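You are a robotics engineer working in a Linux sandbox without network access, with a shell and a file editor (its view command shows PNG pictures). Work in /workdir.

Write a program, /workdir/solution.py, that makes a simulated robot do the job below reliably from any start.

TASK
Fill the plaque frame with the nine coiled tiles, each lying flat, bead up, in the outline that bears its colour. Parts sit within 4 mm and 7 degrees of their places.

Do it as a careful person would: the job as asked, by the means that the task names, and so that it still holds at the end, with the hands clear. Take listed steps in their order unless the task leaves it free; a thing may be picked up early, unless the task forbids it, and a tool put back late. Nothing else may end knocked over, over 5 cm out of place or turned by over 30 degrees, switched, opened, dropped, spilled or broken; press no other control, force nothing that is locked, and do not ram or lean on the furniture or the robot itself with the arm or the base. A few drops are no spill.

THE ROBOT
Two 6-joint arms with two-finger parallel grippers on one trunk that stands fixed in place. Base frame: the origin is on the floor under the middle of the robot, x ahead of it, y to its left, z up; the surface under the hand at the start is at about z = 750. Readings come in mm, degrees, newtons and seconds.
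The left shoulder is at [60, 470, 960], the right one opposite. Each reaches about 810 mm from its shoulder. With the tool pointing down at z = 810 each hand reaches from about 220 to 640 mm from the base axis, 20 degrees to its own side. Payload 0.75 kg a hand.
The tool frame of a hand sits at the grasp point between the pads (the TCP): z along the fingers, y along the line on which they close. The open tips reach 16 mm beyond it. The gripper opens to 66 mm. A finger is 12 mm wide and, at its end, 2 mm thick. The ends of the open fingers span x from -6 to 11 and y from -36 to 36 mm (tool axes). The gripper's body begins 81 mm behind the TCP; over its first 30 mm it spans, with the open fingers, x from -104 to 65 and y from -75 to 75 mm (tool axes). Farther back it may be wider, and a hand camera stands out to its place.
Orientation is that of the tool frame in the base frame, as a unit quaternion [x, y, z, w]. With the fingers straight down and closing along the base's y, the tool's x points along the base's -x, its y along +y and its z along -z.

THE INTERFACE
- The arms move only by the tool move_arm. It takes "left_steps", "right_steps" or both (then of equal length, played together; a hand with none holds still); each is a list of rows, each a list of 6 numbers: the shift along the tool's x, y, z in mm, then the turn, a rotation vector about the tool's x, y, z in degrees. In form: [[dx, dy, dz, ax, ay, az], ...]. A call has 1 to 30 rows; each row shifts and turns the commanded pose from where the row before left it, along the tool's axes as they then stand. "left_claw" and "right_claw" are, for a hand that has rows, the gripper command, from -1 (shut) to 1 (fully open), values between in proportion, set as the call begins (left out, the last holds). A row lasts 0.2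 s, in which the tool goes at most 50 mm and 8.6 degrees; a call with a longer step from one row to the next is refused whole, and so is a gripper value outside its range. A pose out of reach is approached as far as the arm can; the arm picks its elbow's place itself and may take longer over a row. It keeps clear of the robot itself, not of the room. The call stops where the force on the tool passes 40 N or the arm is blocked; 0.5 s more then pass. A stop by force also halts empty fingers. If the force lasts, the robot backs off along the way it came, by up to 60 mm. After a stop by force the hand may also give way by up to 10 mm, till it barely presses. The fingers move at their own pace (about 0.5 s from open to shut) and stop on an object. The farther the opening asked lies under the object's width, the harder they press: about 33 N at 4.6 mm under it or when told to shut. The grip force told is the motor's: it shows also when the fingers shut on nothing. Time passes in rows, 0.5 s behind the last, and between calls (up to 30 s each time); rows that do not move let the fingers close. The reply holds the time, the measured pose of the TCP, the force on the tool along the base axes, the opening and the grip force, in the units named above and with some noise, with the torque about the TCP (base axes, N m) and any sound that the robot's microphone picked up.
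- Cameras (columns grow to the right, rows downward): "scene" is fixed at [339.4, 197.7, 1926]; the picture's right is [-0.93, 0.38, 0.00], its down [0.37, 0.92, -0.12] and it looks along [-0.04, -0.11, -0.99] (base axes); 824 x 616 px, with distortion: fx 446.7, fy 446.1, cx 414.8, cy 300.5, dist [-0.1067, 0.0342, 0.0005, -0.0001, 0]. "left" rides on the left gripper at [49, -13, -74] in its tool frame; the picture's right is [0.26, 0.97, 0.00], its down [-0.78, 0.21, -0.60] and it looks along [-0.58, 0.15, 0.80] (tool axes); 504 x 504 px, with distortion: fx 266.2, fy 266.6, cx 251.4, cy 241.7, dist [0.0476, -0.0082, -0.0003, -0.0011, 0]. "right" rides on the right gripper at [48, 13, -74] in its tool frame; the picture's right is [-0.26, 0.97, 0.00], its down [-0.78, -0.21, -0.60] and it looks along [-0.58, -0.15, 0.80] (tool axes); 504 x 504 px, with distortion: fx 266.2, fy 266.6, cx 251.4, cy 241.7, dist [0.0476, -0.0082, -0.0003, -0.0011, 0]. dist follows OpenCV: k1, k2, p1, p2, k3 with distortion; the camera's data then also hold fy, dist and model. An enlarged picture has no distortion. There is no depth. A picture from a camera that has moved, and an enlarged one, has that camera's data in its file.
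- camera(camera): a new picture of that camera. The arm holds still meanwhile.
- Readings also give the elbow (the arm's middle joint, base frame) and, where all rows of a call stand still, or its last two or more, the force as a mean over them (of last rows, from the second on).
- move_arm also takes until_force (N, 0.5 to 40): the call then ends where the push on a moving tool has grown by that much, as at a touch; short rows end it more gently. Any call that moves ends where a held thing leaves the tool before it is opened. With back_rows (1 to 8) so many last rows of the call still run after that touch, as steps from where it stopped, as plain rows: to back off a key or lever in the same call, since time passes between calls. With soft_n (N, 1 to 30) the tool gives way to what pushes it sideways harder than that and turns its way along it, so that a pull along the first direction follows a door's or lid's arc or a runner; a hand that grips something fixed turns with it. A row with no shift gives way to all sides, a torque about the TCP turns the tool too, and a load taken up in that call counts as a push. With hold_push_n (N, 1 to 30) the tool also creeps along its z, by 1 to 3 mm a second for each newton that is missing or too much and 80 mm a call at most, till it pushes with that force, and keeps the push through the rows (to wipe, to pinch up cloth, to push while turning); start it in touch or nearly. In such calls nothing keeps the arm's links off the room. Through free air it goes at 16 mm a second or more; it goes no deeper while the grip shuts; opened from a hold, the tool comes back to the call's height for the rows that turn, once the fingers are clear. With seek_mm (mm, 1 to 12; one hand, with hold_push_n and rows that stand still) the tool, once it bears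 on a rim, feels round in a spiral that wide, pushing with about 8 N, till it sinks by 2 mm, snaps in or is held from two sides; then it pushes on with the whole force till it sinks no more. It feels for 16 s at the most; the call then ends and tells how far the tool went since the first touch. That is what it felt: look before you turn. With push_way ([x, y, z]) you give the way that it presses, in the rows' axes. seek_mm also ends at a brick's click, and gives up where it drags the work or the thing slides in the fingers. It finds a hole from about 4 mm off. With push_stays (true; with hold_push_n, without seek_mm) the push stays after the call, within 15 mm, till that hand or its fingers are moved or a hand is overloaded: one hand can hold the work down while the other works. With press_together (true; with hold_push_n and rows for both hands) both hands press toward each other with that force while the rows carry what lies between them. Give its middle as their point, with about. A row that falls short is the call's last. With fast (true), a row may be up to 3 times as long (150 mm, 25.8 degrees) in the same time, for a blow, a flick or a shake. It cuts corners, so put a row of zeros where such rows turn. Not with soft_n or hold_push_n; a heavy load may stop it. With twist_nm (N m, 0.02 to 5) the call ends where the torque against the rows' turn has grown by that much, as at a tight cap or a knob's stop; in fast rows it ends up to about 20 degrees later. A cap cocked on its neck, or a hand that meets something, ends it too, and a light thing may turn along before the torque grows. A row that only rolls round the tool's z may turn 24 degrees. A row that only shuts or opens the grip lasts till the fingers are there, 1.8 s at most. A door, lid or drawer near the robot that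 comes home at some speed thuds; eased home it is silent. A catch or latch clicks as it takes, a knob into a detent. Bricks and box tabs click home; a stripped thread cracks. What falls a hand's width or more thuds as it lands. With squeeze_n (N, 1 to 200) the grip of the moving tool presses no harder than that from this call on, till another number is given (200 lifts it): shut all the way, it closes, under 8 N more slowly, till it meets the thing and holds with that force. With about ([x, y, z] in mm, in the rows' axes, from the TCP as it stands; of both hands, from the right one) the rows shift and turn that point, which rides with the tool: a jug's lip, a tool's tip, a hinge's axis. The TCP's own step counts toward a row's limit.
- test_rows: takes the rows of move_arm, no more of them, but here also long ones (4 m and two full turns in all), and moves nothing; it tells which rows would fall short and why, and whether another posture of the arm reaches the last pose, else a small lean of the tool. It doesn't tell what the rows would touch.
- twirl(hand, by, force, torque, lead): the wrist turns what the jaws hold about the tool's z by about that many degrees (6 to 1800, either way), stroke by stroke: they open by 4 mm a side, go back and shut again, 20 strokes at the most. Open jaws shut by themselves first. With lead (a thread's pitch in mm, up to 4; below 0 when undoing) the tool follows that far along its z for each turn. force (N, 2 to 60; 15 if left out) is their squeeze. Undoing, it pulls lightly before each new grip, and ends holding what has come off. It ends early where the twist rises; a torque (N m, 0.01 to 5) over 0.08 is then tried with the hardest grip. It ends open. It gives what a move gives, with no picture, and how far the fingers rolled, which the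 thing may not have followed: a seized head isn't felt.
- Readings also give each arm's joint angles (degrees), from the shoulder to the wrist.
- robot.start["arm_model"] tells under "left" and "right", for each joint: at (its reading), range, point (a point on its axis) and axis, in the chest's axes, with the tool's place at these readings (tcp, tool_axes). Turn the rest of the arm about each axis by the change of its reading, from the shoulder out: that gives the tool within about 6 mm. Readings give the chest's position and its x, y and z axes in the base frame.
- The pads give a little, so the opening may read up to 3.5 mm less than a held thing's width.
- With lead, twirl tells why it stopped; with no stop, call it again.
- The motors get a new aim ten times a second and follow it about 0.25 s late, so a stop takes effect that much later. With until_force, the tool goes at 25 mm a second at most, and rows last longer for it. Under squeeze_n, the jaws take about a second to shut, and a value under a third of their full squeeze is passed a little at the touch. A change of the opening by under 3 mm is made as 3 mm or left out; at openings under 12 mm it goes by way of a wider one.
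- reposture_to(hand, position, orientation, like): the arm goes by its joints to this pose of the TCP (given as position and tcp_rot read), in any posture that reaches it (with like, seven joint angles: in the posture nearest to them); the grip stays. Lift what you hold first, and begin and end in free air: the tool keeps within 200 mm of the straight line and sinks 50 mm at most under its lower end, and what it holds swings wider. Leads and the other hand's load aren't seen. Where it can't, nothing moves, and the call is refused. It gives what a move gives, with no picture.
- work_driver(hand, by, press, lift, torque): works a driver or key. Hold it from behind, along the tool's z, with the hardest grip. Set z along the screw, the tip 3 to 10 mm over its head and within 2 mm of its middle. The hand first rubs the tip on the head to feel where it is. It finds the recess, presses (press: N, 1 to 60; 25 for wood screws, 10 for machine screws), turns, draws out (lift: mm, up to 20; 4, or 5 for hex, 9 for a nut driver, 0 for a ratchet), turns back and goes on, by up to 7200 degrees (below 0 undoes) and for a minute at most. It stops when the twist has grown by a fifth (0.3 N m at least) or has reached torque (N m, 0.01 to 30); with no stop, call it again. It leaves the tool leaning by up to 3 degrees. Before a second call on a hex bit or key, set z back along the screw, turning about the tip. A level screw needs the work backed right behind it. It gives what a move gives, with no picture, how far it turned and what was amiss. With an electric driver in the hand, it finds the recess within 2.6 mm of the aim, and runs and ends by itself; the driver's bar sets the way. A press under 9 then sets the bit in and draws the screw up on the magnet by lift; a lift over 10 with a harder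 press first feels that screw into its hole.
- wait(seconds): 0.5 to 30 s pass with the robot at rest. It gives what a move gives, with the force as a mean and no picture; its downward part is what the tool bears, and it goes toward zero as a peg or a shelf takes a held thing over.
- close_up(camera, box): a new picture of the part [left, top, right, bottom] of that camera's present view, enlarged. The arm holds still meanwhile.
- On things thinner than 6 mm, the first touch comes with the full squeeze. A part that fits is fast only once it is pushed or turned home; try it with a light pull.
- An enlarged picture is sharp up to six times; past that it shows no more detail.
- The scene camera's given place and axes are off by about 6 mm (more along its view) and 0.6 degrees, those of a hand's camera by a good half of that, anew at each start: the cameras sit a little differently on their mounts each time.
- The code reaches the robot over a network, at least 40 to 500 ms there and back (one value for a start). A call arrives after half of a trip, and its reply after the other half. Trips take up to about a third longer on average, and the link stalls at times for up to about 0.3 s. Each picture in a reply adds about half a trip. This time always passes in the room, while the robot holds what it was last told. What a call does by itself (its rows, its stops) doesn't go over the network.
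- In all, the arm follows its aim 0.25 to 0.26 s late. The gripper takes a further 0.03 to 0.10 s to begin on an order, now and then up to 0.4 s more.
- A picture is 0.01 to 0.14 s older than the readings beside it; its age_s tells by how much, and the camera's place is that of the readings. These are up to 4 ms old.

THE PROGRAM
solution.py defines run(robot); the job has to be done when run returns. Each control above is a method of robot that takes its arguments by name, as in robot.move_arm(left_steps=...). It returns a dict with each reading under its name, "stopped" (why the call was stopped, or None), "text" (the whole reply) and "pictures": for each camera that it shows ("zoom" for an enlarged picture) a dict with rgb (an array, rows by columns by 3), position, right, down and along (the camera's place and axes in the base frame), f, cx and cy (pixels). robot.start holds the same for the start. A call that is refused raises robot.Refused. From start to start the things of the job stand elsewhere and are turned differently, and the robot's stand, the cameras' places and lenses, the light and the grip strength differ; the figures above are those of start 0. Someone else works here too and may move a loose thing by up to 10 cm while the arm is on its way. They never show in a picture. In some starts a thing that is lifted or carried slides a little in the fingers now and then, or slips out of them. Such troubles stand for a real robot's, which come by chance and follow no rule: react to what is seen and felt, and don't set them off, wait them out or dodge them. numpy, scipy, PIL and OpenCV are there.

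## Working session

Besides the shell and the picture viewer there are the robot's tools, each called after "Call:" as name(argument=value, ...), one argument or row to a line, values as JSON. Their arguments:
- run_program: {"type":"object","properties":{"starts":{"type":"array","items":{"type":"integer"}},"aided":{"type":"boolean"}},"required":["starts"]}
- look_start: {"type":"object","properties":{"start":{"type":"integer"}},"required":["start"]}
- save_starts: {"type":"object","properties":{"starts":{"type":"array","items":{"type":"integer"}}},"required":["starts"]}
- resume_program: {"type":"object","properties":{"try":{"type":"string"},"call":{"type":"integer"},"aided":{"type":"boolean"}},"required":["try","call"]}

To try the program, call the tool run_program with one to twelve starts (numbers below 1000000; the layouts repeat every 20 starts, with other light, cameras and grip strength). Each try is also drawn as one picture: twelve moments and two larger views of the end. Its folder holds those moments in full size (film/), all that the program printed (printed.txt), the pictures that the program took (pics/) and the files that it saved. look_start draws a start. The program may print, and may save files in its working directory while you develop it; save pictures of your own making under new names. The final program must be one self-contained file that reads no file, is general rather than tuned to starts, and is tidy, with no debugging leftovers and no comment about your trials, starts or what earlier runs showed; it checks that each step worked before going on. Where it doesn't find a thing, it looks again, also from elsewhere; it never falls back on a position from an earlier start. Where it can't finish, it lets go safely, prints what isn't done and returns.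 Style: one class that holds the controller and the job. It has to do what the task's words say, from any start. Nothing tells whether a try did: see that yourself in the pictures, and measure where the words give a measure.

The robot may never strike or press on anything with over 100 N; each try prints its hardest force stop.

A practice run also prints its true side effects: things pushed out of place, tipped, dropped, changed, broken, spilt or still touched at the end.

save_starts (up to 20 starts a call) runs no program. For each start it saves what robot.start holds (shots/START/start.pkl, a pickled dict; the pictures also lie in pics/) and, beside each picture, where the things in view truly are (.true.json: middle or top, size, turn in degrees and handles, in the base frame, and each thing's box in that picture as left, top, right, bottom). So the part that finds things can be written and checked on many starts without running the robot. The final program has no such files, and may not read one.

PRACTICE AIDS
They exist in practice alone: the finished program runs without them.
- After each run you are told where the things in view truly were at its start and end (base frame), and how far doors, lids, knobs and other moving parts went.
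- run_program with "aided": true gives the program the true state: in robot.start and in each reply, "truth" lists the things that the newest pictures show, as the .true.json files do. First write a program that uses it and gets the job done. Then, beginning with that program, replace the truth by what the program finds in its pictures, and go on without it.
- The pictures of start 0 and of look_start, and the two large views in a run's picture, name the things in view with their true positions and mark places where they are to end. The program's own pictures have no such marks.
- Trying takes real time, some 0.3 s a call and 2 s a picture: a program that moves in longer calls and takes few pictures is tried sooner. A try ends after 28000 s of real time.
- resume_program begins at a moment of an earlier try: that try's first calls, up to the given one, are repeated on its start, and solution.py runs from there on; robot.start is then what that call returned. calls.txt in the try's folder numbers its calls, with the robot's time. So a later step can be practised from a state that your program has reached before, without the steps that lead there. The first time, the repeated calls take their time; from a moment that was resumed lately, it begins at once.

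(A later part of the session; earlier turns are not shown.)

```bash
cd /workdir; for s in 11 13; do echo == $s; cut -c1-170 runs/009_start$s/debug.txt | head -24; cat runs/009_start$s/calls.txt | tr '\n' ';'; done; grep -c fit_tile runs/009_start*/debug.txt; grep time runs/009_start*/debug.txt; grep plaque runs/009_start{0,16}/debug.txt | cut -c1-190
```

```text
== 11
  tips (array([3.  , 3.06, 1.1 ]), np.float64(0.7620108904503412))
  tips (array([-1.88,  1.34,  2.33]), np.float64(0.8116993729887964))
  search_plaque 0.15 [ 23.64 -18.93   0.     0.     0.     4.  ]
  #6 plaque score 0.07 sup 396 [353.03 133.49 756.79  -0.02   0.   178.72] moved [ 1.39 -3.58  0.79 -0.02  0.   -0.28]
  #6 plaque score 0.07 sup 396 [352.51 133.13 754.62  -0.05  -0.   178.77] moved [-0.51 -0.36 -2.17 -0.03 -0.    0.05]
  search_plaque 0.22 [ 14.4   9.6   0.    0.    0.  180. ]
  #7 plaque score 0.00 sup 336 [ 351.4 -377.4  756.     0.     0.   180. ] moved [0. 0. 0. 0. 0. 0.]
  #7 plaque score 0.00 sup 336 [ 351.4 -377.4  756.     0.     0.   180. ] moved [0. 0. 0. 0. 0. 0.]
  search_plaque 0.15 [21.6 -9.6  0.   0.   0.  -2. ]
  #8 plaque score 0.02 sup 396 [353.01 255.59 762.57  -0.     0.01  -2.93] moved [ 0.41  1.19  6.57 -0.    0.01 -0.93]
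  #8 plaque score 0.02 sup 396 [353.51 257.85 774.95   0.     0.01  -3.21] moved [ 0.5   2.26 12.38  0.   -0.   -0.28]
  search_plaque 0.18 [-1.3   1.09  0.    0.    0.    2.  ]
  #9 plaque score 0.02 sup 396 [581.44 339.87 752.03  -0.     0.01  93.55] moved [-3.26 -0.22 -3.97 -0.    0.01 -3.45]
  #9 plaque score 0.04 sup 396 [583.49 338.43 777.6    0.     0.02  93.14] moved [ 2.05 -1.43 25.57  0.    0.01 -0.4 ]
  search_plaque 0.21 [ -2.4 -15.6   0.    0.    0.  180. ]
  #10 plaque score 0.02 sup 349 [ 646.6  -630.06  755.7     0.      0.    -89.73] moved [-0.    0.54 -0.3   0.    0.    0.27]
  #10 plaque score 0.02 sup 349 [ 646.6  -630.06  755.7     0.      0.    -89.71] moved [-0.    0.   -0.    0.    0.    0.01]
time 19.944316148757935
1 1.1 s reposture_to;2 2.1 s reposture_to;3 8.2 s move_arm;4 13.9 s move_arm;5 14.0 s camera;6 14.4 s close_up;7 15.1 s close_up;8 15.8 s close_up;9 16.5 s close_up;10 17.2 s close_up;== 13
  tips (array([ 3.02,  3.05, -0.9 ]), np.float64(0.5777382299669005))
  tips (array([-1.4 , -3.52,  5.33]), np.float64(0.7543433322879515))
  search_plaque 0.92 [ -1.2  -2.4   0.    0.    0.  180. ]
  #6 plaque score 0.73 sup 337 [315.67 192.25 766.61   0.19   0.08 -90.34] moved [-2.13 -0.35 10.61  0.19  0.08 -0.34]
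  #6 plaque score 0.73 sup 337 [315.67 192.24 766.64   0.31   0.14 -90.32] moved [-0.   -0.01  0.03  0.12  0.05  0.02]
  #7 fit_tile blue score 0.17 sup 127 [274.61 135.55 758.25  -1.56  -0.57  90.05] moved [ 1.46 -3.3   0.25 -1.57 -0.55  2.05]
  #7 fit_tile blue score 0.11 sup 128 [270.43 136.24 758.03  -0.29  -0.98 -91.04] moved [-2.72 -2.61  0.03 -0.3  -0.97  0.96]
  #7 fit_tile brown score 0.16 sup 148 [267.57 131.43 758.23  -0.17  -1.4  -89.72] moved [-1.98 -7.42  0.23 -0.15 -1.41 -1.72]
  #7 fit_tile brown score 0.10 sup 148 [265.04 125.25 758.07  -0.25  -1.21 104.53] moved [ -4.51 -13.6    0.07  -0.38  -1.17  12.52]
  #7 fit_tile red score 0.13 sup 144 [267.04 140.46 757.93   2.86  -0.27   5.89] moved [-0.71 -3.79 -0.07  2.85 -0.41  5.89]
  #7 fit_tile red score 0.08 sup 145 [ 267.59  137.15  758.08    0.14   -0.12 -179.97] moved [-0.16 -7.1   0.08  0.14 -0.12  0.03]
  #7 fit_tile pink score 0.19 sup 139 [364.58 133.84 758.12   0.11   0.63 -90.46] moved [ 3.23 -3.21  0.12  0.14  0.62  5.54]
  #7 fit_tile pink score 0.11 sup 139 [352.83 125.3  757.62   0.86  -1.32  72.43] moved [ -8.52 -11.75  -0.38   0.99  -1.23 -11.57]
  #7 fit_tile purple score 0.15 sup 128 [369.29 133.8  757.61   0.19   2.99  79.2 ] moved [ 2.54 -5.05 -0.39  0.17  2.99 -0.8 ]
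  #7 fit_tile purple score 0.12 sup 130 [364.57 137.06 758.08  -0.43  -2.52 -90.25] moved [-2.18 -1.79  0.08 -0.64 -2.48  9.75]
  #7 fit_tile brown score 0.16 sup 147 [358.3  187.16 757.96  -1.98  -0.84 114.07] moved [ 0.55  5.11 -0.04 -2.   -0.81  2.07]
  #7 fit_tile brown score 0.14 sup 145 [366.79 187.2  757.29   0.19   4.8  -75.58] moved [ 9.04  5.15 -0.71 -0.13  4.8  -7.58]
  #7 fit_tile purple score 0.20 sup 129 [320.86 185.82 757.85   4.23   1.48  90.82] moved [-0.89  1.97 -0.15  4.27  1.38  2.81]
  #7 fit_tile purple score 0.10 sup 130 [309.75 188.19 757.63  -0.27  -1.14 -84.45] moved [-12.     4.34  -0.37  -0.34  -1.12   7.55]
  #7 fit_tile red score 0.19 sup 143 [319.28 187.98 757.83   0.63   1.73 -90.18] moved [ 1.13  4.13 -0.17  0.6   1.74 -2.18]
  #7 fit_tile red score 0.09 sup 143 [305.63 196.35 757.71  -0.65   0.62  95.56] moved [-12.52  12.5   -0.29  -0.63   0.64   3.56]
  #7 fit_tile brown score 0.16 sup 147 [358.29 187.16 758.01  -1.96  -0.86 114.07] moved [ 0.54  3.31  0.01 -1.98 -0.82  2.07]
  #7 fit_tile brown score 0.14 sup 145 [366.79 187.21 757.28   0.24   4.8  -75.57] moved [ 9.04  3.36 -0.72 -0.08  4.81 -7.56]
  #7 fit_tile purple score 0.20 sup 128 [353.59 196.21 758.04   0.34  -0.15 -90.36] moved [ 3.04 -3.84  0.04  0.34 -0.14 -2.36]
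1 1.1 s reposture_to;2 2.0 s reposture_to;3 8.0 s move_arm;4 13.6 s move_arm;5 13.8 s camera;6 14.1 s close_up;7 14.6 s close_up;8 44.8 s close_up;9 74.9 s close_up;10 95.9 s close_up;11 102.9 s close_up;runs/009_start0/debug.txt:300
runs/009_start11/debug.txt:0
runs/009_start13/debug.txt:196
runs/009_start16/debug.txt:152
runs/009_start0/debug.txt:time 466.9650068283081
runs/009_start11/debug.txt:time 19.944316148757935
runs/009_start13/debug.txt:time 188.51375937461853
runs/009_start16/debug.txt:time 165.09239625930786
runs/009_start0/debug.txt:  search_plaque 0.92 [  -3.48    1.51    0.     -0.     -0.   -178.  ]
runs/009_start0/debug.txt:  #6 plaque score 0.68 sup 396 [346.23  76.98 761.3   -0.1    0.04 -93.53] moved [ 0.71  0.47  5.3  -0.1   0.04 -0.53]
runs/009_start0/debug.txt:  #6 plaque score 0.68 sup 396 [346.23  76.97 761.2   -0.17   0.08 -93.53] moved [ 0.   -0.01 -0.1  -0.07  0.04 -0.  ]
runs/009_start0/debug.txt:  search_plaque 0.93 [0. 0. 0. 0. 0. 0.]
runs/009_start0/debug.txt:  #43 plaque score 0.75 sup 508 [346.22  76.94 755.93   0.     0.01 -93.52] moved [-0.01 -0.04 -0.07  0.    0.01  0.01]
runs/009_start16/debug.txt:  search_plaque 0.92 [ -2.29  -1.4    0.     0.     0.   180.  ]
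runs/009_start16/debug.txt:  #6 plaque score 0.62 sup 396 [358.49 236.25 754.27  -0.08  -0.29 -84.67] moved [-0.23  0.65 -1.73 -0.08 -0.29  0.33]
runs/009_start16/debug.txt:  #6 plaque score 0.63 sup 396 [358.48 236.23 754.21  -0.11  -0.42 -84.66] moved [-0.   -0.01 -0.06 -0.03 -0.12  0.01]
runs/009_start16/debug.txt:  search_plaque 0.92 [-0.11  1.19  0.    0.    0.    0.  ]
runs/009_start16/debug.txt:  #12 plaque score 0.71 sup 508 [358.54 236.22 755.98  -0.07  -0.14 -84.69] moved [ 0.17 -1.21 -0.02 -0.07 -0.14 -0.03]
```

```bash
cd /workdir; python3 -c "
import cv2,numpy as np
f=lambda p:cv2.resize(cv2.imread('runs/'+p),(824,616))
cv2.imwrite('v/a.png',np.vstack([np.hstack([f('009_start11/pics/005_scene.png'),f('009_start11/pics/006_zoom.png')]),np.hstack([f('009_start16/pics/008_zoom.png'),f('009_start0/pics/008_zoom.png')])]))
"; ls runs/009_start11/pics | tr '\n' ' '
```

```text
000_left.json 000_left.png 000_right.json 000_right.png 000_scene.json 000_scene.png 007_scene.json 007_scene.png 008_zoom.json 008_zoom.png 009_zoom.json 009_zoom.png 010_zoom.json 010_zoom.png 011_zoom.json 011_zoom.png 012_zoom.json 012_zoom.png [ WARN:0@0.012] global loadsave.cpp:275 findDecoder imread_('runs/009_start11/pics/005_scene.png'): can't open/read file: check file path/integrity
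Traceback (most recent call last):
  File "<string>", line 4, in <module>
    cv2.imwrite('v/a.png',np.vstack([np.hstack([f('009_start11/pics/005_scene.png'),f('009_start11/pics/006_zoom.png')]),np.hstack([f('009_start16/pics/008_zoom.png'),f('009_start0/pics/008_zoom.png')])]))
                                                ~^^^^^^^^^^^^^^^^^^^^^^^^^^^^^^^^^^
  File "<string>", line 3, in <lambda>
    f=lambda p:cv2.resize(cv2.imread('runs/'+p),(824,616))
               ~~~~~~~~~~^^^^^^^^^^^^^^^^^^^^^^^^^^^^^^^^^
cv2.error: OpenCV(4.12.0) /io/opencv/modules/imgproc/src/resize.cpp:4208: error: (-215:Assertion failed) !ssize.empty() in function 'resize'
```

View /workdir/v/a.png

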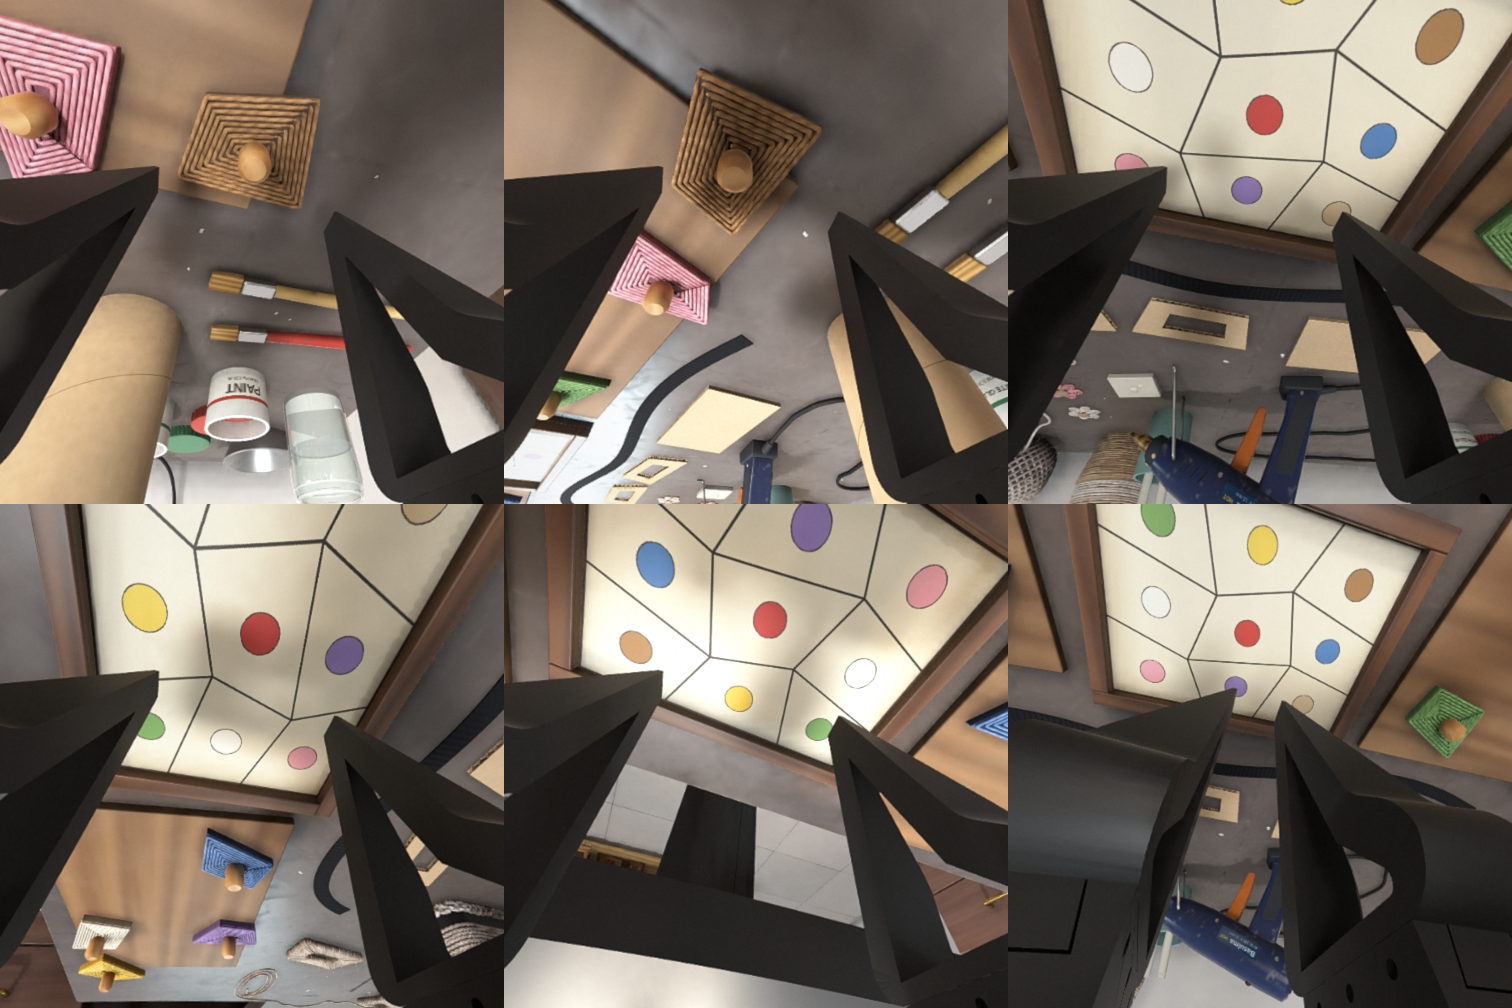

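```bash
cd /workdir; python3 -c "
import cv2,numpy as np
f=lambda p:cv2.resize(cv2.imread('runs/'+p),(824,616))
cv2.imwrite('v/a.png',np.vstack([np.hstack([f('009_start11/pics/007_scene.png'),f('009_start11/pics/008_zoom.png')]),np.hstack([f('009_start16/pics/010_zoom.png'),f('009_start0/pics/010_zoom.png')])]))
"; for s in 0 13 16; do grep fit_tile runs/009_start$s/debug.txt | awk '$5>0.4' | cut -c1-110 | head -16; echo; done
```

```text
  #7 fit_tile purple score 0.52 sup 124 [220.81 245.2  761.04  25.52 -13.77  18.71] moved [  5.26   5.45   3.0
  #7 fit_tile red score 0.42 sup 141 [ 224.95  245.41  758.87   -2.22  -14.9  -165.06] moved [  5.8    3.86   
  #8 fit_tile green score 0.90 sup 129 [382.91 252.59 758.53  -3.01   1.22  75.77] moved [-0.04  0.34  0.53 -2
  #8 fit_tile blue score 0.64 sup 128 [ 382.68  253.58  757.75   -3.79    5.48 -103.51] moved [-0.27 -0.47 -0.
  #8 fit_tile white score 0.49 sup 152 [385.24 255.79 760.27   2.53  -1.39 -86.88] moved [-1.31 -1.86  2.27  2
  #8 fit_tile blue score 0.64 sup 128 [ 382.67  253.56  757.99   -3.88    5.49 -103.51] moved [-2.08 -2.29 -0.
  #8 fit_tile white score 0.49 sup 152 [385.24 255.79 760.27   2.53  -1.39 -86.88] moved [-1.31 -1.86  2.27  2
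  #8 fit_tile pink score 0.89 sup 140 [367.13 379.   753.42  -1.47   2.87  90.96] moved [-1.42  0.75 -4.58 -1.
  #8 fit_tile white score 0.42 sup 149 [371.53 375.54 759.97  -2.85 -11.23 -74.66] moved [  4.78  -0.91   1.97
  #8 fit_tile blue score 0.47 sup 122 [363.44 372.8  758.63 -18.37  11.16 -76.65] moved [ -3.31  -0.05   0.63 
  #8 fit_tile yellow score 0.46 sup 145 [248.35 469.72 758.78  -4.26  -1.23 -10.56] moved [-1.4   1.47  0.78 -
  #8 fit_tile red score 0.89 sup 143 [247.11 471.32 756.81   0.67  -1.16 159.48] moved [ 0.96  1.27 -1.19  0.6
  #9 fit_tile yellow score 0.91 sup 144 [ 247.96 -336.99  758.42   -0.01   -0.51   17.81] moved [ 0.01  0.96  
  #9 fit_tile brown score 0.66 sup 143 [ 250.87 -336.33  759.3     1.69   -2.84 -145.64] moved [ 1.12 -0.18  1
  #9 fit_tile white score 0.42 sup 145 [ 247.39 -335.29  758.99    3.71   -2.5    33.41] moved [ 3.04  2.66  0
  #9 fit_tile white score 0.41 sup 144 [ 247.13 -334.4   759.73    6.07   -2.63 -129.77] moved [ 2.78  3.55  1

  #7 fit_tile green score 0.88 sup 126 [426.09 368.34 756.51   0.36  -1.19 -58.23] moved [-0.06  0.89 -1.49  0
  #7 fit_tile white score 0.46 sup 147 [424.83 363.74 761.46  -1.97  -0.23 139.02] moved [-3.12  1.69  3.46 -1
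  #7 fit_tile blue score 0.44 sup 123 [426.3  365.26 756.36 -12.32  -2.14 121.8 ] moved [  0.15   1.41  -1.64 
  #7 fit_tile blue score 0.41 sup 125 [425.29 361.45 758.02   3.02   2.7  -41.74] moved [-0.86 -2.4   0.02  3.
  #7 fit_tile blue score 0.44 sup 123 [426.21 365.2  756.66 -12.36  -2.19 121.79] moved [  0.06  -0.45  -1.34 
  #7 fit_tile blue score 0.41 sup 125 [425.32 361.47 757.9    3.04   2.7  -41.73] moved [-0.83 -4.18 -0.1   3.
  #7 fit_tile white score 0.46 sup 147 [424.83 363.74 761.46  -1.97  -0.23 139.02] moved [-3.12  1.69  3.46 -1
  #7 fit_tile beige score 0.89 sup 146 [318.05 406.77 755.49  -0.87   1.01   2.67] moved [-0.1  -0.28 -2.51 -0
  #7 fit_tile white score 0.51 sup 148 [ 318.21  404.24  757.26   -3.84  -22.13 -178.49] moved [  3.66  -1.01 
  #7 fit_tile purple score 0.51 sup 123 [317.14 405.25 759.24  -5.71  17.78 176.6 ] moved [-2.81 -1.8   1.24 -
  #7 fit_tile white score 0.51 sup 148 [ 318.21  404.24  757.26   -3.84  -22.13 -178.49] moved [  3.66  -1.01 
  #7 fit_tile purple score 0.51 sup 123 [317.14 405.25 759.24  -5.71  17.78 176.6 ] moved [-2.81 -1.8   1.24 -
  #8 fit_tile blue score 0.90 sup 125 [ 379.95   12.87  757.23   -1.09    1.9  -135.47] moved [ 0.6  -0.08 -0.
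  #8 fit_tile white score 0.45 sup 147 [378.91  13.98 757.75   3.81   3.21  45.82] moved [-2.24 -0.77 -0.25  3
  #8 fit_tile white score 0.45 sup 147 [378.91  13.98 757.75   3.81   3.21  45.82] moved [-2.24 -0.77 -0.25  3
  #8 fit_tile purple score 0.89 sup 129 [268.44  12.74 754.04  -2.6    0.36 -27.72] moved [ 0.69 -0.21 -3.96 -

  #7 fit_tile green score 0.90 sup 130 [398.53 423.07 758.76  -2.13  -1.2  -13.7 ] moved [-0.62 -0.18  0.76 -2
  #7 fit_tile blue score 0.60 sup 129 [399.63 422.39 757.27  -5.14  -2.72 167.07] moved [-1.32  0.94 -0.73 -5.
  #7 fit_tile white score 0.47 sup 141 [ 403.63  420.67  760.24   -0.32    0.26 -176.31] moved [-0.92  1.02  2
  #7 fit_tile beige score 0.87 sup 148 [249.36 490.73 753.72   0.24  -1.51  -0.2 ] moved [-5.79  4.48 -4.28  0
  #7 fit_tile purple score 0.41 sup 126 [253.6  491.73 754.64 -10.3   -8.12 167.89] moved [  2.05  10.88  -3.3
  #7 fit_tile white score 0.45 sup 148 [ 247.93  487.01  759.42  -12.61   -0.53 -176.89] moved [ -3.62  -1.04 
  #8 fit_tile yellow score 0.88 sup 142 [ 315.09 -104.34  758.09    0.69   -0.52   11.98] moved [ 0.54  1.51  
  #8 fit_tile red score 0.45 sup 138 [ 314.45 -106.71  757.9     2.69    2.98 -169.11] moved [ 3.5  -0.86 -0.1
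  #8 fit_tile brown score 0.64 sup 142 [ 317.98 -104.09  758.8     1.72   -2.64 -151.39] moved [ 1.63 -0.04  0
  #8 fit_tile blue score 0.90 sup 124 [419.92  -8.35 757.3    1.42   0.85 -35.29] moved [-0.83  0.3  -0.7   1.
  #8 fit_tile white score 0.46 sup 146 [419.8   -8.8  757.84   2.91  -1.9  145.65] moved [  0.85  -1.95  -0.16
  #8 fit_tile purple score 0.84 sup 122 [236.7    0.89 756.6    1.84 -14.16 167.8 ] moved [  1.35  -1.26  -1.4
  #8 fit_tile white score 0.46 sup 146 [419.8   -8.8  757.84   2.91  -1.9  145.65] moved [  0.85  -1.95  -0.16
  #9 fit_tile pink score 0.89 sup 141 [419.4  530.04 756.38  -3.5   -2.23  24.18] moved [ 0.45 -1.11 -1.62 -3.
  #9 fit_tile brown score 0.42 sup 150 [ 423.54  529.    755.37    1.42   -2.15 -156.85] moved [ 0.99  1.45 -2
  #9 fit_tile red score 0.88 sup 144 [279.12 659.7  759.85   0.82   0.57 -85.97] moved [0.57 0.75 1.85 0.83 0.
[ WARN:0@0.067] global loadsave.cpp:275 findDecoder imread_('runs/009_start0/pics/010_zoom.png'): can't open/read file: check file path/integrity
Traceback (most recent call last):
  File "<string>", line 4, in <module>
    cv2.imwrite('v/a.png',np.vstack([np.hstack([f('009_start11/pics/007_scene.png'),f('009_start11/pics/008_zoom.png')]),np.hstack([f('009_start16/pics/010_zoom.png'),f('009_start0/pics/010_zoom.png')])]))
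                                                                                                                                                                       ~^^^^^^^^^^^^^^^^^^^^^^^^^^^^^^^^
  File "<string>", line 3, in <lambda>
    f=lambda p:cv2.resize(cv2.imread('runs/'+p),(824,616))
               ~~~~~~~~~~^^^^^^^^^^^^^^^^^^^^^^^^^^^^^^^^^
cv2.error: OpenCV(4.12.0) /io/opencv/modules/imgproc/src/resize.cpp:4208: error: (-215:Assertion failed) !ssize.empty() in function 'resize'
```

View /workdir/v/a.png

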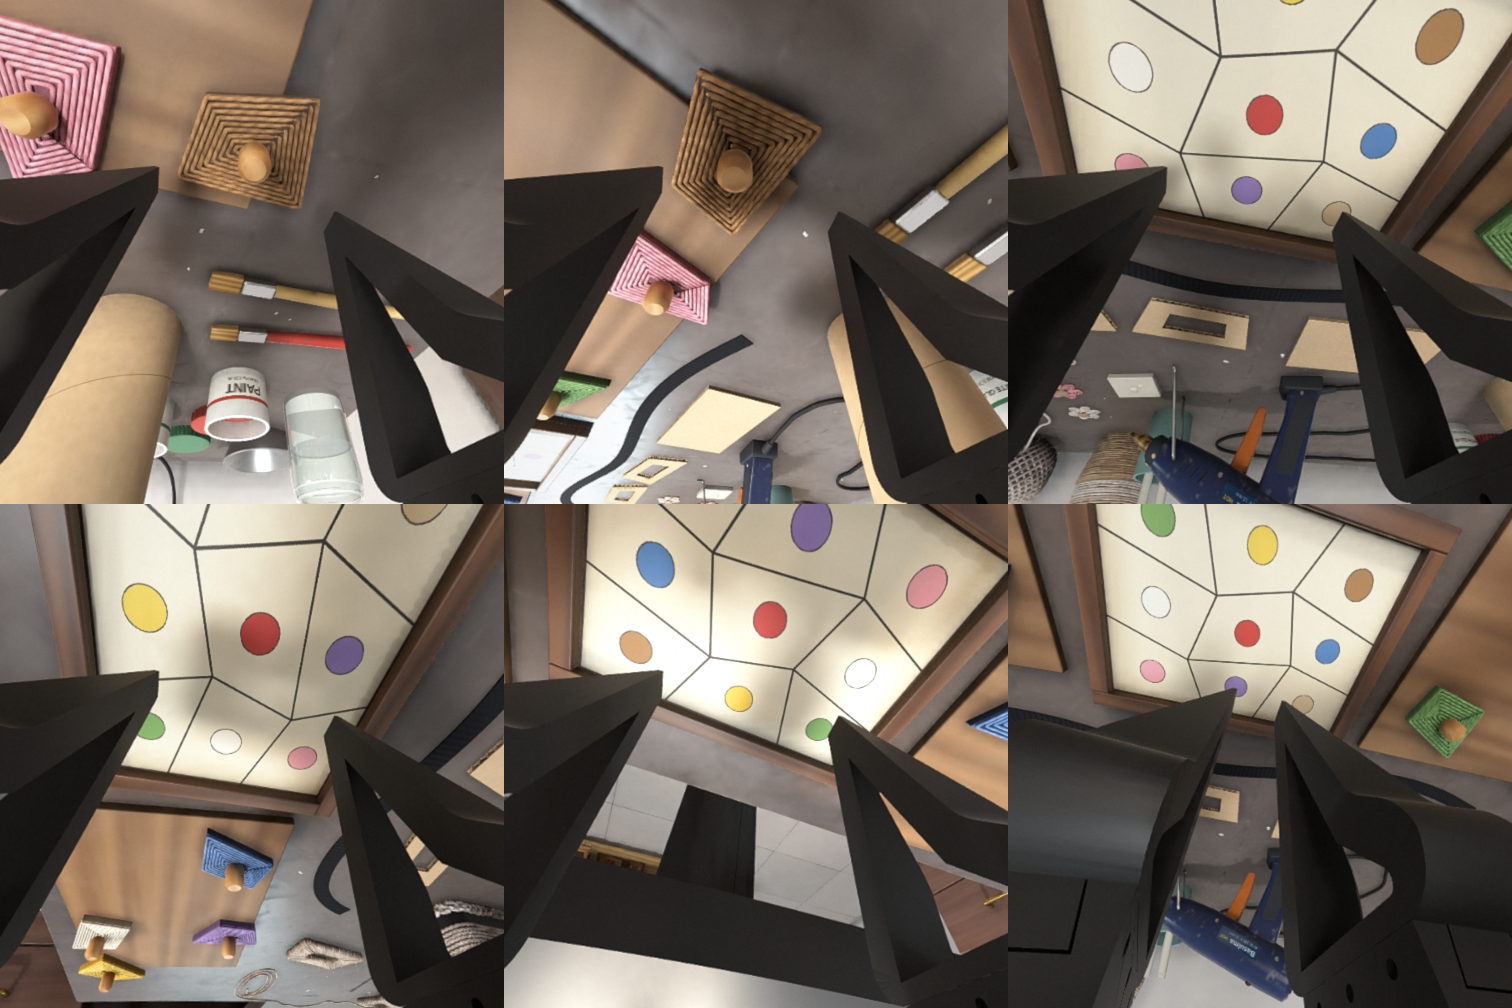

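```bash
cd /workdir && ls && cat build.sh && wc -l src/*.py && cat src/a_geometry.py
```

```text
__pycache__
ba_plaque.py
build.sh
cam.py
exp1.py
exp2.py
fits.pkl
kin.py
lib.py
model0.py
pics
rim.py
runs
shots
solution.py
src
start0
t1.py
t2.py
t3.py
t4.py
t5.py
t6.py
v
#!/bin/bash
cd /workdir
if [ "$1" = final ]; then cat src/[a-y]_*.py > solution.py; else cat src/*.py $1 > solution.py; fi
python3 -m py_compile solution.py && wc -l solution.py
  154 src/a_geometry.py
  445 src/b_vision.py
  177 src/c_arm.py
  444 src/d_job.py
   56 src/z_debug.py
 1276 total
"""Fills the plaque frame with the nine coiled tiles.

Lengths are in mm, angles in degrees, and poses are 4 x 4 matrices.
"""
from collections import namedtuple
from functools import lru_cache
from types import SimpleNamespace

import cv2
import numpy as np
from scipy.optimize import minimize
from scipy.spatial.transform import Rotation

# The plaque, in its own axes: the origin is in the middle of its floor.
MESH = np.array([[(-92.8, 68.8), (-19.8, 68.8), (21.9, 68.8), (92.8, 68.8)],
                 [(-92.8, 29.8), (-37.8, 16.7), (39.0, 30.7), (92.8, 13.7)],
                 [(-92.8, -11.9), (-23.8, -30.1), (24.0, -16.0), (92.8, -33.1)],
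                 [(-92.8, -68.8), (-41.7, -68.8), (39.9, -68.8), (92.8, -68.8)]])
COLOURS = ("beige", "purple", "pink", "blue", "red", "white", "brown", "yellow", "green")
PAPER = np.array([92.1, 68.1])        # half sizes of the printed sheet,
WALLS = np.array([94.5, 70.5])        # of the opening
OUTSIDE = np.array([105.5, 81.5])     # and of the whole frame
RIM = 10.0
SPREAD = 0.9                          # the outer tiles lie so far outward, to leave room for the inner ones
TABLE_Z, FLOOR_Z, BOARD_Z = 750.0, 756.0, 758.0

# A tile, in its own axes: the origin is on its underside, under the bead.
INSET = 0.55                          # by so much it is smaller than its outline
THICKNESS, HEIGHT, BEAD_RADIUS = 8.0, 25.0, 7.6
CORD_Z, CORD_PITCH, CORD_FIRST = 7.0, 2.5, 1.25

Tile = namedtuple("Tile", "colour home corners normals offsets")


# ---------------------------------------------------------------- geometry

def pose(position=(0, 0, 0), turn=(0, 0, 0)):
    """The pose with this position and this rotation vector."""
    result = np.eye(4)
    result[:3, :3] = cv2.Rodrigues(np.radians(np.asarray(turn, float)))[0]
    result[:3, 3] = position
    return result


def flat_pose(x, y, z, yaw):
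    return pose((x, y, z), (0, 0, yaw))


def inverse(matrix):
    result = np.eye(4)
    result[:3, :3] = matrix[:3, :3].T
    result[:3, 3] = -matrix[:3, :3].T @ matrix[:3, 3]
    return result


def apply(matrix, points):
    return np.asarray(points, float) @ matrix[:3, :3].T + matrix[:3, 3]


def turn_of(matrix):
    return np.degrees(Rotation.from_matrix(matrix[:3, :3]).as_rotvec())


def yaw_of(matrix):
    return np.degrees(np.arctan2(matrix[1, 0] - matrix[0, 1], matrix[0, 0] + matrix[1, 1]))


def tilt_of(matrix):
    return np.degrees(np.arccos(np.clip(matrix[2, 2], -1, 1)))


def difference(goal, now):
    """The shift and the turn from one pose to another, in the axes that both are given in."""
    return np.r_[goal[:3, 3] - now[:3, 3], turn_of(goal @ inverse(now))]


def moved(matrix, change):
    """A pose after a shift and a turn about its own origin, both in the axes that it is given in."""
    result = pose(turn=change[3:]) @ matrix
    result[:3, 3] = matrix[:3, 3] + change[:3]
    return result


def raised(matrix, height):
    return pose((0, 0, height)) @ matrix


def distance(first, second):
    """How far apart two poses lie, seen from above."""
    return np.linalg.norm(first[:2, 3] - second[:2, 3])


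def levelled(matrix, z):
    return flat_pose(*matrix[:2, 3], z, yaw_of(matrix))


def at_height(points, z):
    return np.concatenate([points, np.full(points.shape[:-1] + (1,), z)], -1)


def unit(vectors):
    return vectors / np.linalg.norm(vectors, axis=-1, keepdims=True)


def make_tile(index):
    """The tile that belongs in one outline of the plaque."""
    row, column = divmod(index, 3)
    cell = MESH[[row + 1, row + 1, row, row], [column, column + 1, column + 1, column]]
    following = np.roll(cell, -1, 0)
    areas = cell[:, 0] * following[:, 1] - cell[:, 1] * following[:, 0]
    home = areas @ (cell + following) / (3 * areas.sum())
    normals = unit(following - cell) @ np.array([[0, 1], [-1, 0]])
    offsets = (normals * (cell - home)).sum(1) + INSET
    corners = np.array([np.linalg.solve(normals[[i - 1, i]], offsets[[i - 1, i]]) for i in range(4)])
    return Tile(COLOURS[index], home, corners, normals, offsets)


TILES = {colour: make_tile(index) for index, colour in enumerate(COLOURS)}


def insets(tile, points):
    """How far points in a tile's plane lie inside each of its four edges."""
    return points[..., :2] @ tile.normals.T - tile.offsets


def outline(tile, place):
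    return apply(place, at_height(tile.corners, 0.0))


def gap(tile, place, other, other_place):
    """The width of the gap between two tiles; it is below zero where they overlap."""
    relative = inverse(place) @ other_place
    return max((-insets(tile, outline(other, relative))).min(0).max(),
               (-insets(other, outline(tile, inverse(relative)))).min(0).max())


def home_of(tile, spread=0.0):
    """A tile's place in the plaque, moved toward the nearest walls by spread."""
    return flat_pose(*(tile.home + spread * np.sign(tile.home) * (np.abs(tile.home) > 20)), 0, 0)


def roomiest_seat(tile, laid):
    """The pose in the plaque that leaves a tile most room beside those laid, the walls and those to come."""
    def crowding(change):
        place = home_of(tile, SPREAD) @ flat_pose(*change[:2], 0, change[2])
        gaps = list((WALLS - np.abs(outline(tile, place)[:, :2]).max(0)) + 0.65)
        gaps += [gap(tile, place, other, laid.get(other.colour, home_of(other, SPREAD))) + 0.3 * (other.colour not in laid)
                 for other in TILES.values() if other is not tile]
        return 0.5 * np.logaddexp.reduce(-2 * np.array(gaps)) + 0.05 * change @ change

    change = minimize(crowding, np.zeros(3), method="Nelder-Mead",
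                      options={"initial_simplex": 0.6 * np.eye(4, 3), "xatol": 0.03, "fatol": 0.01}).x
    return home_of(tile, SPREAD) @ flat_pose(*change[:2], 0, change[2])
```

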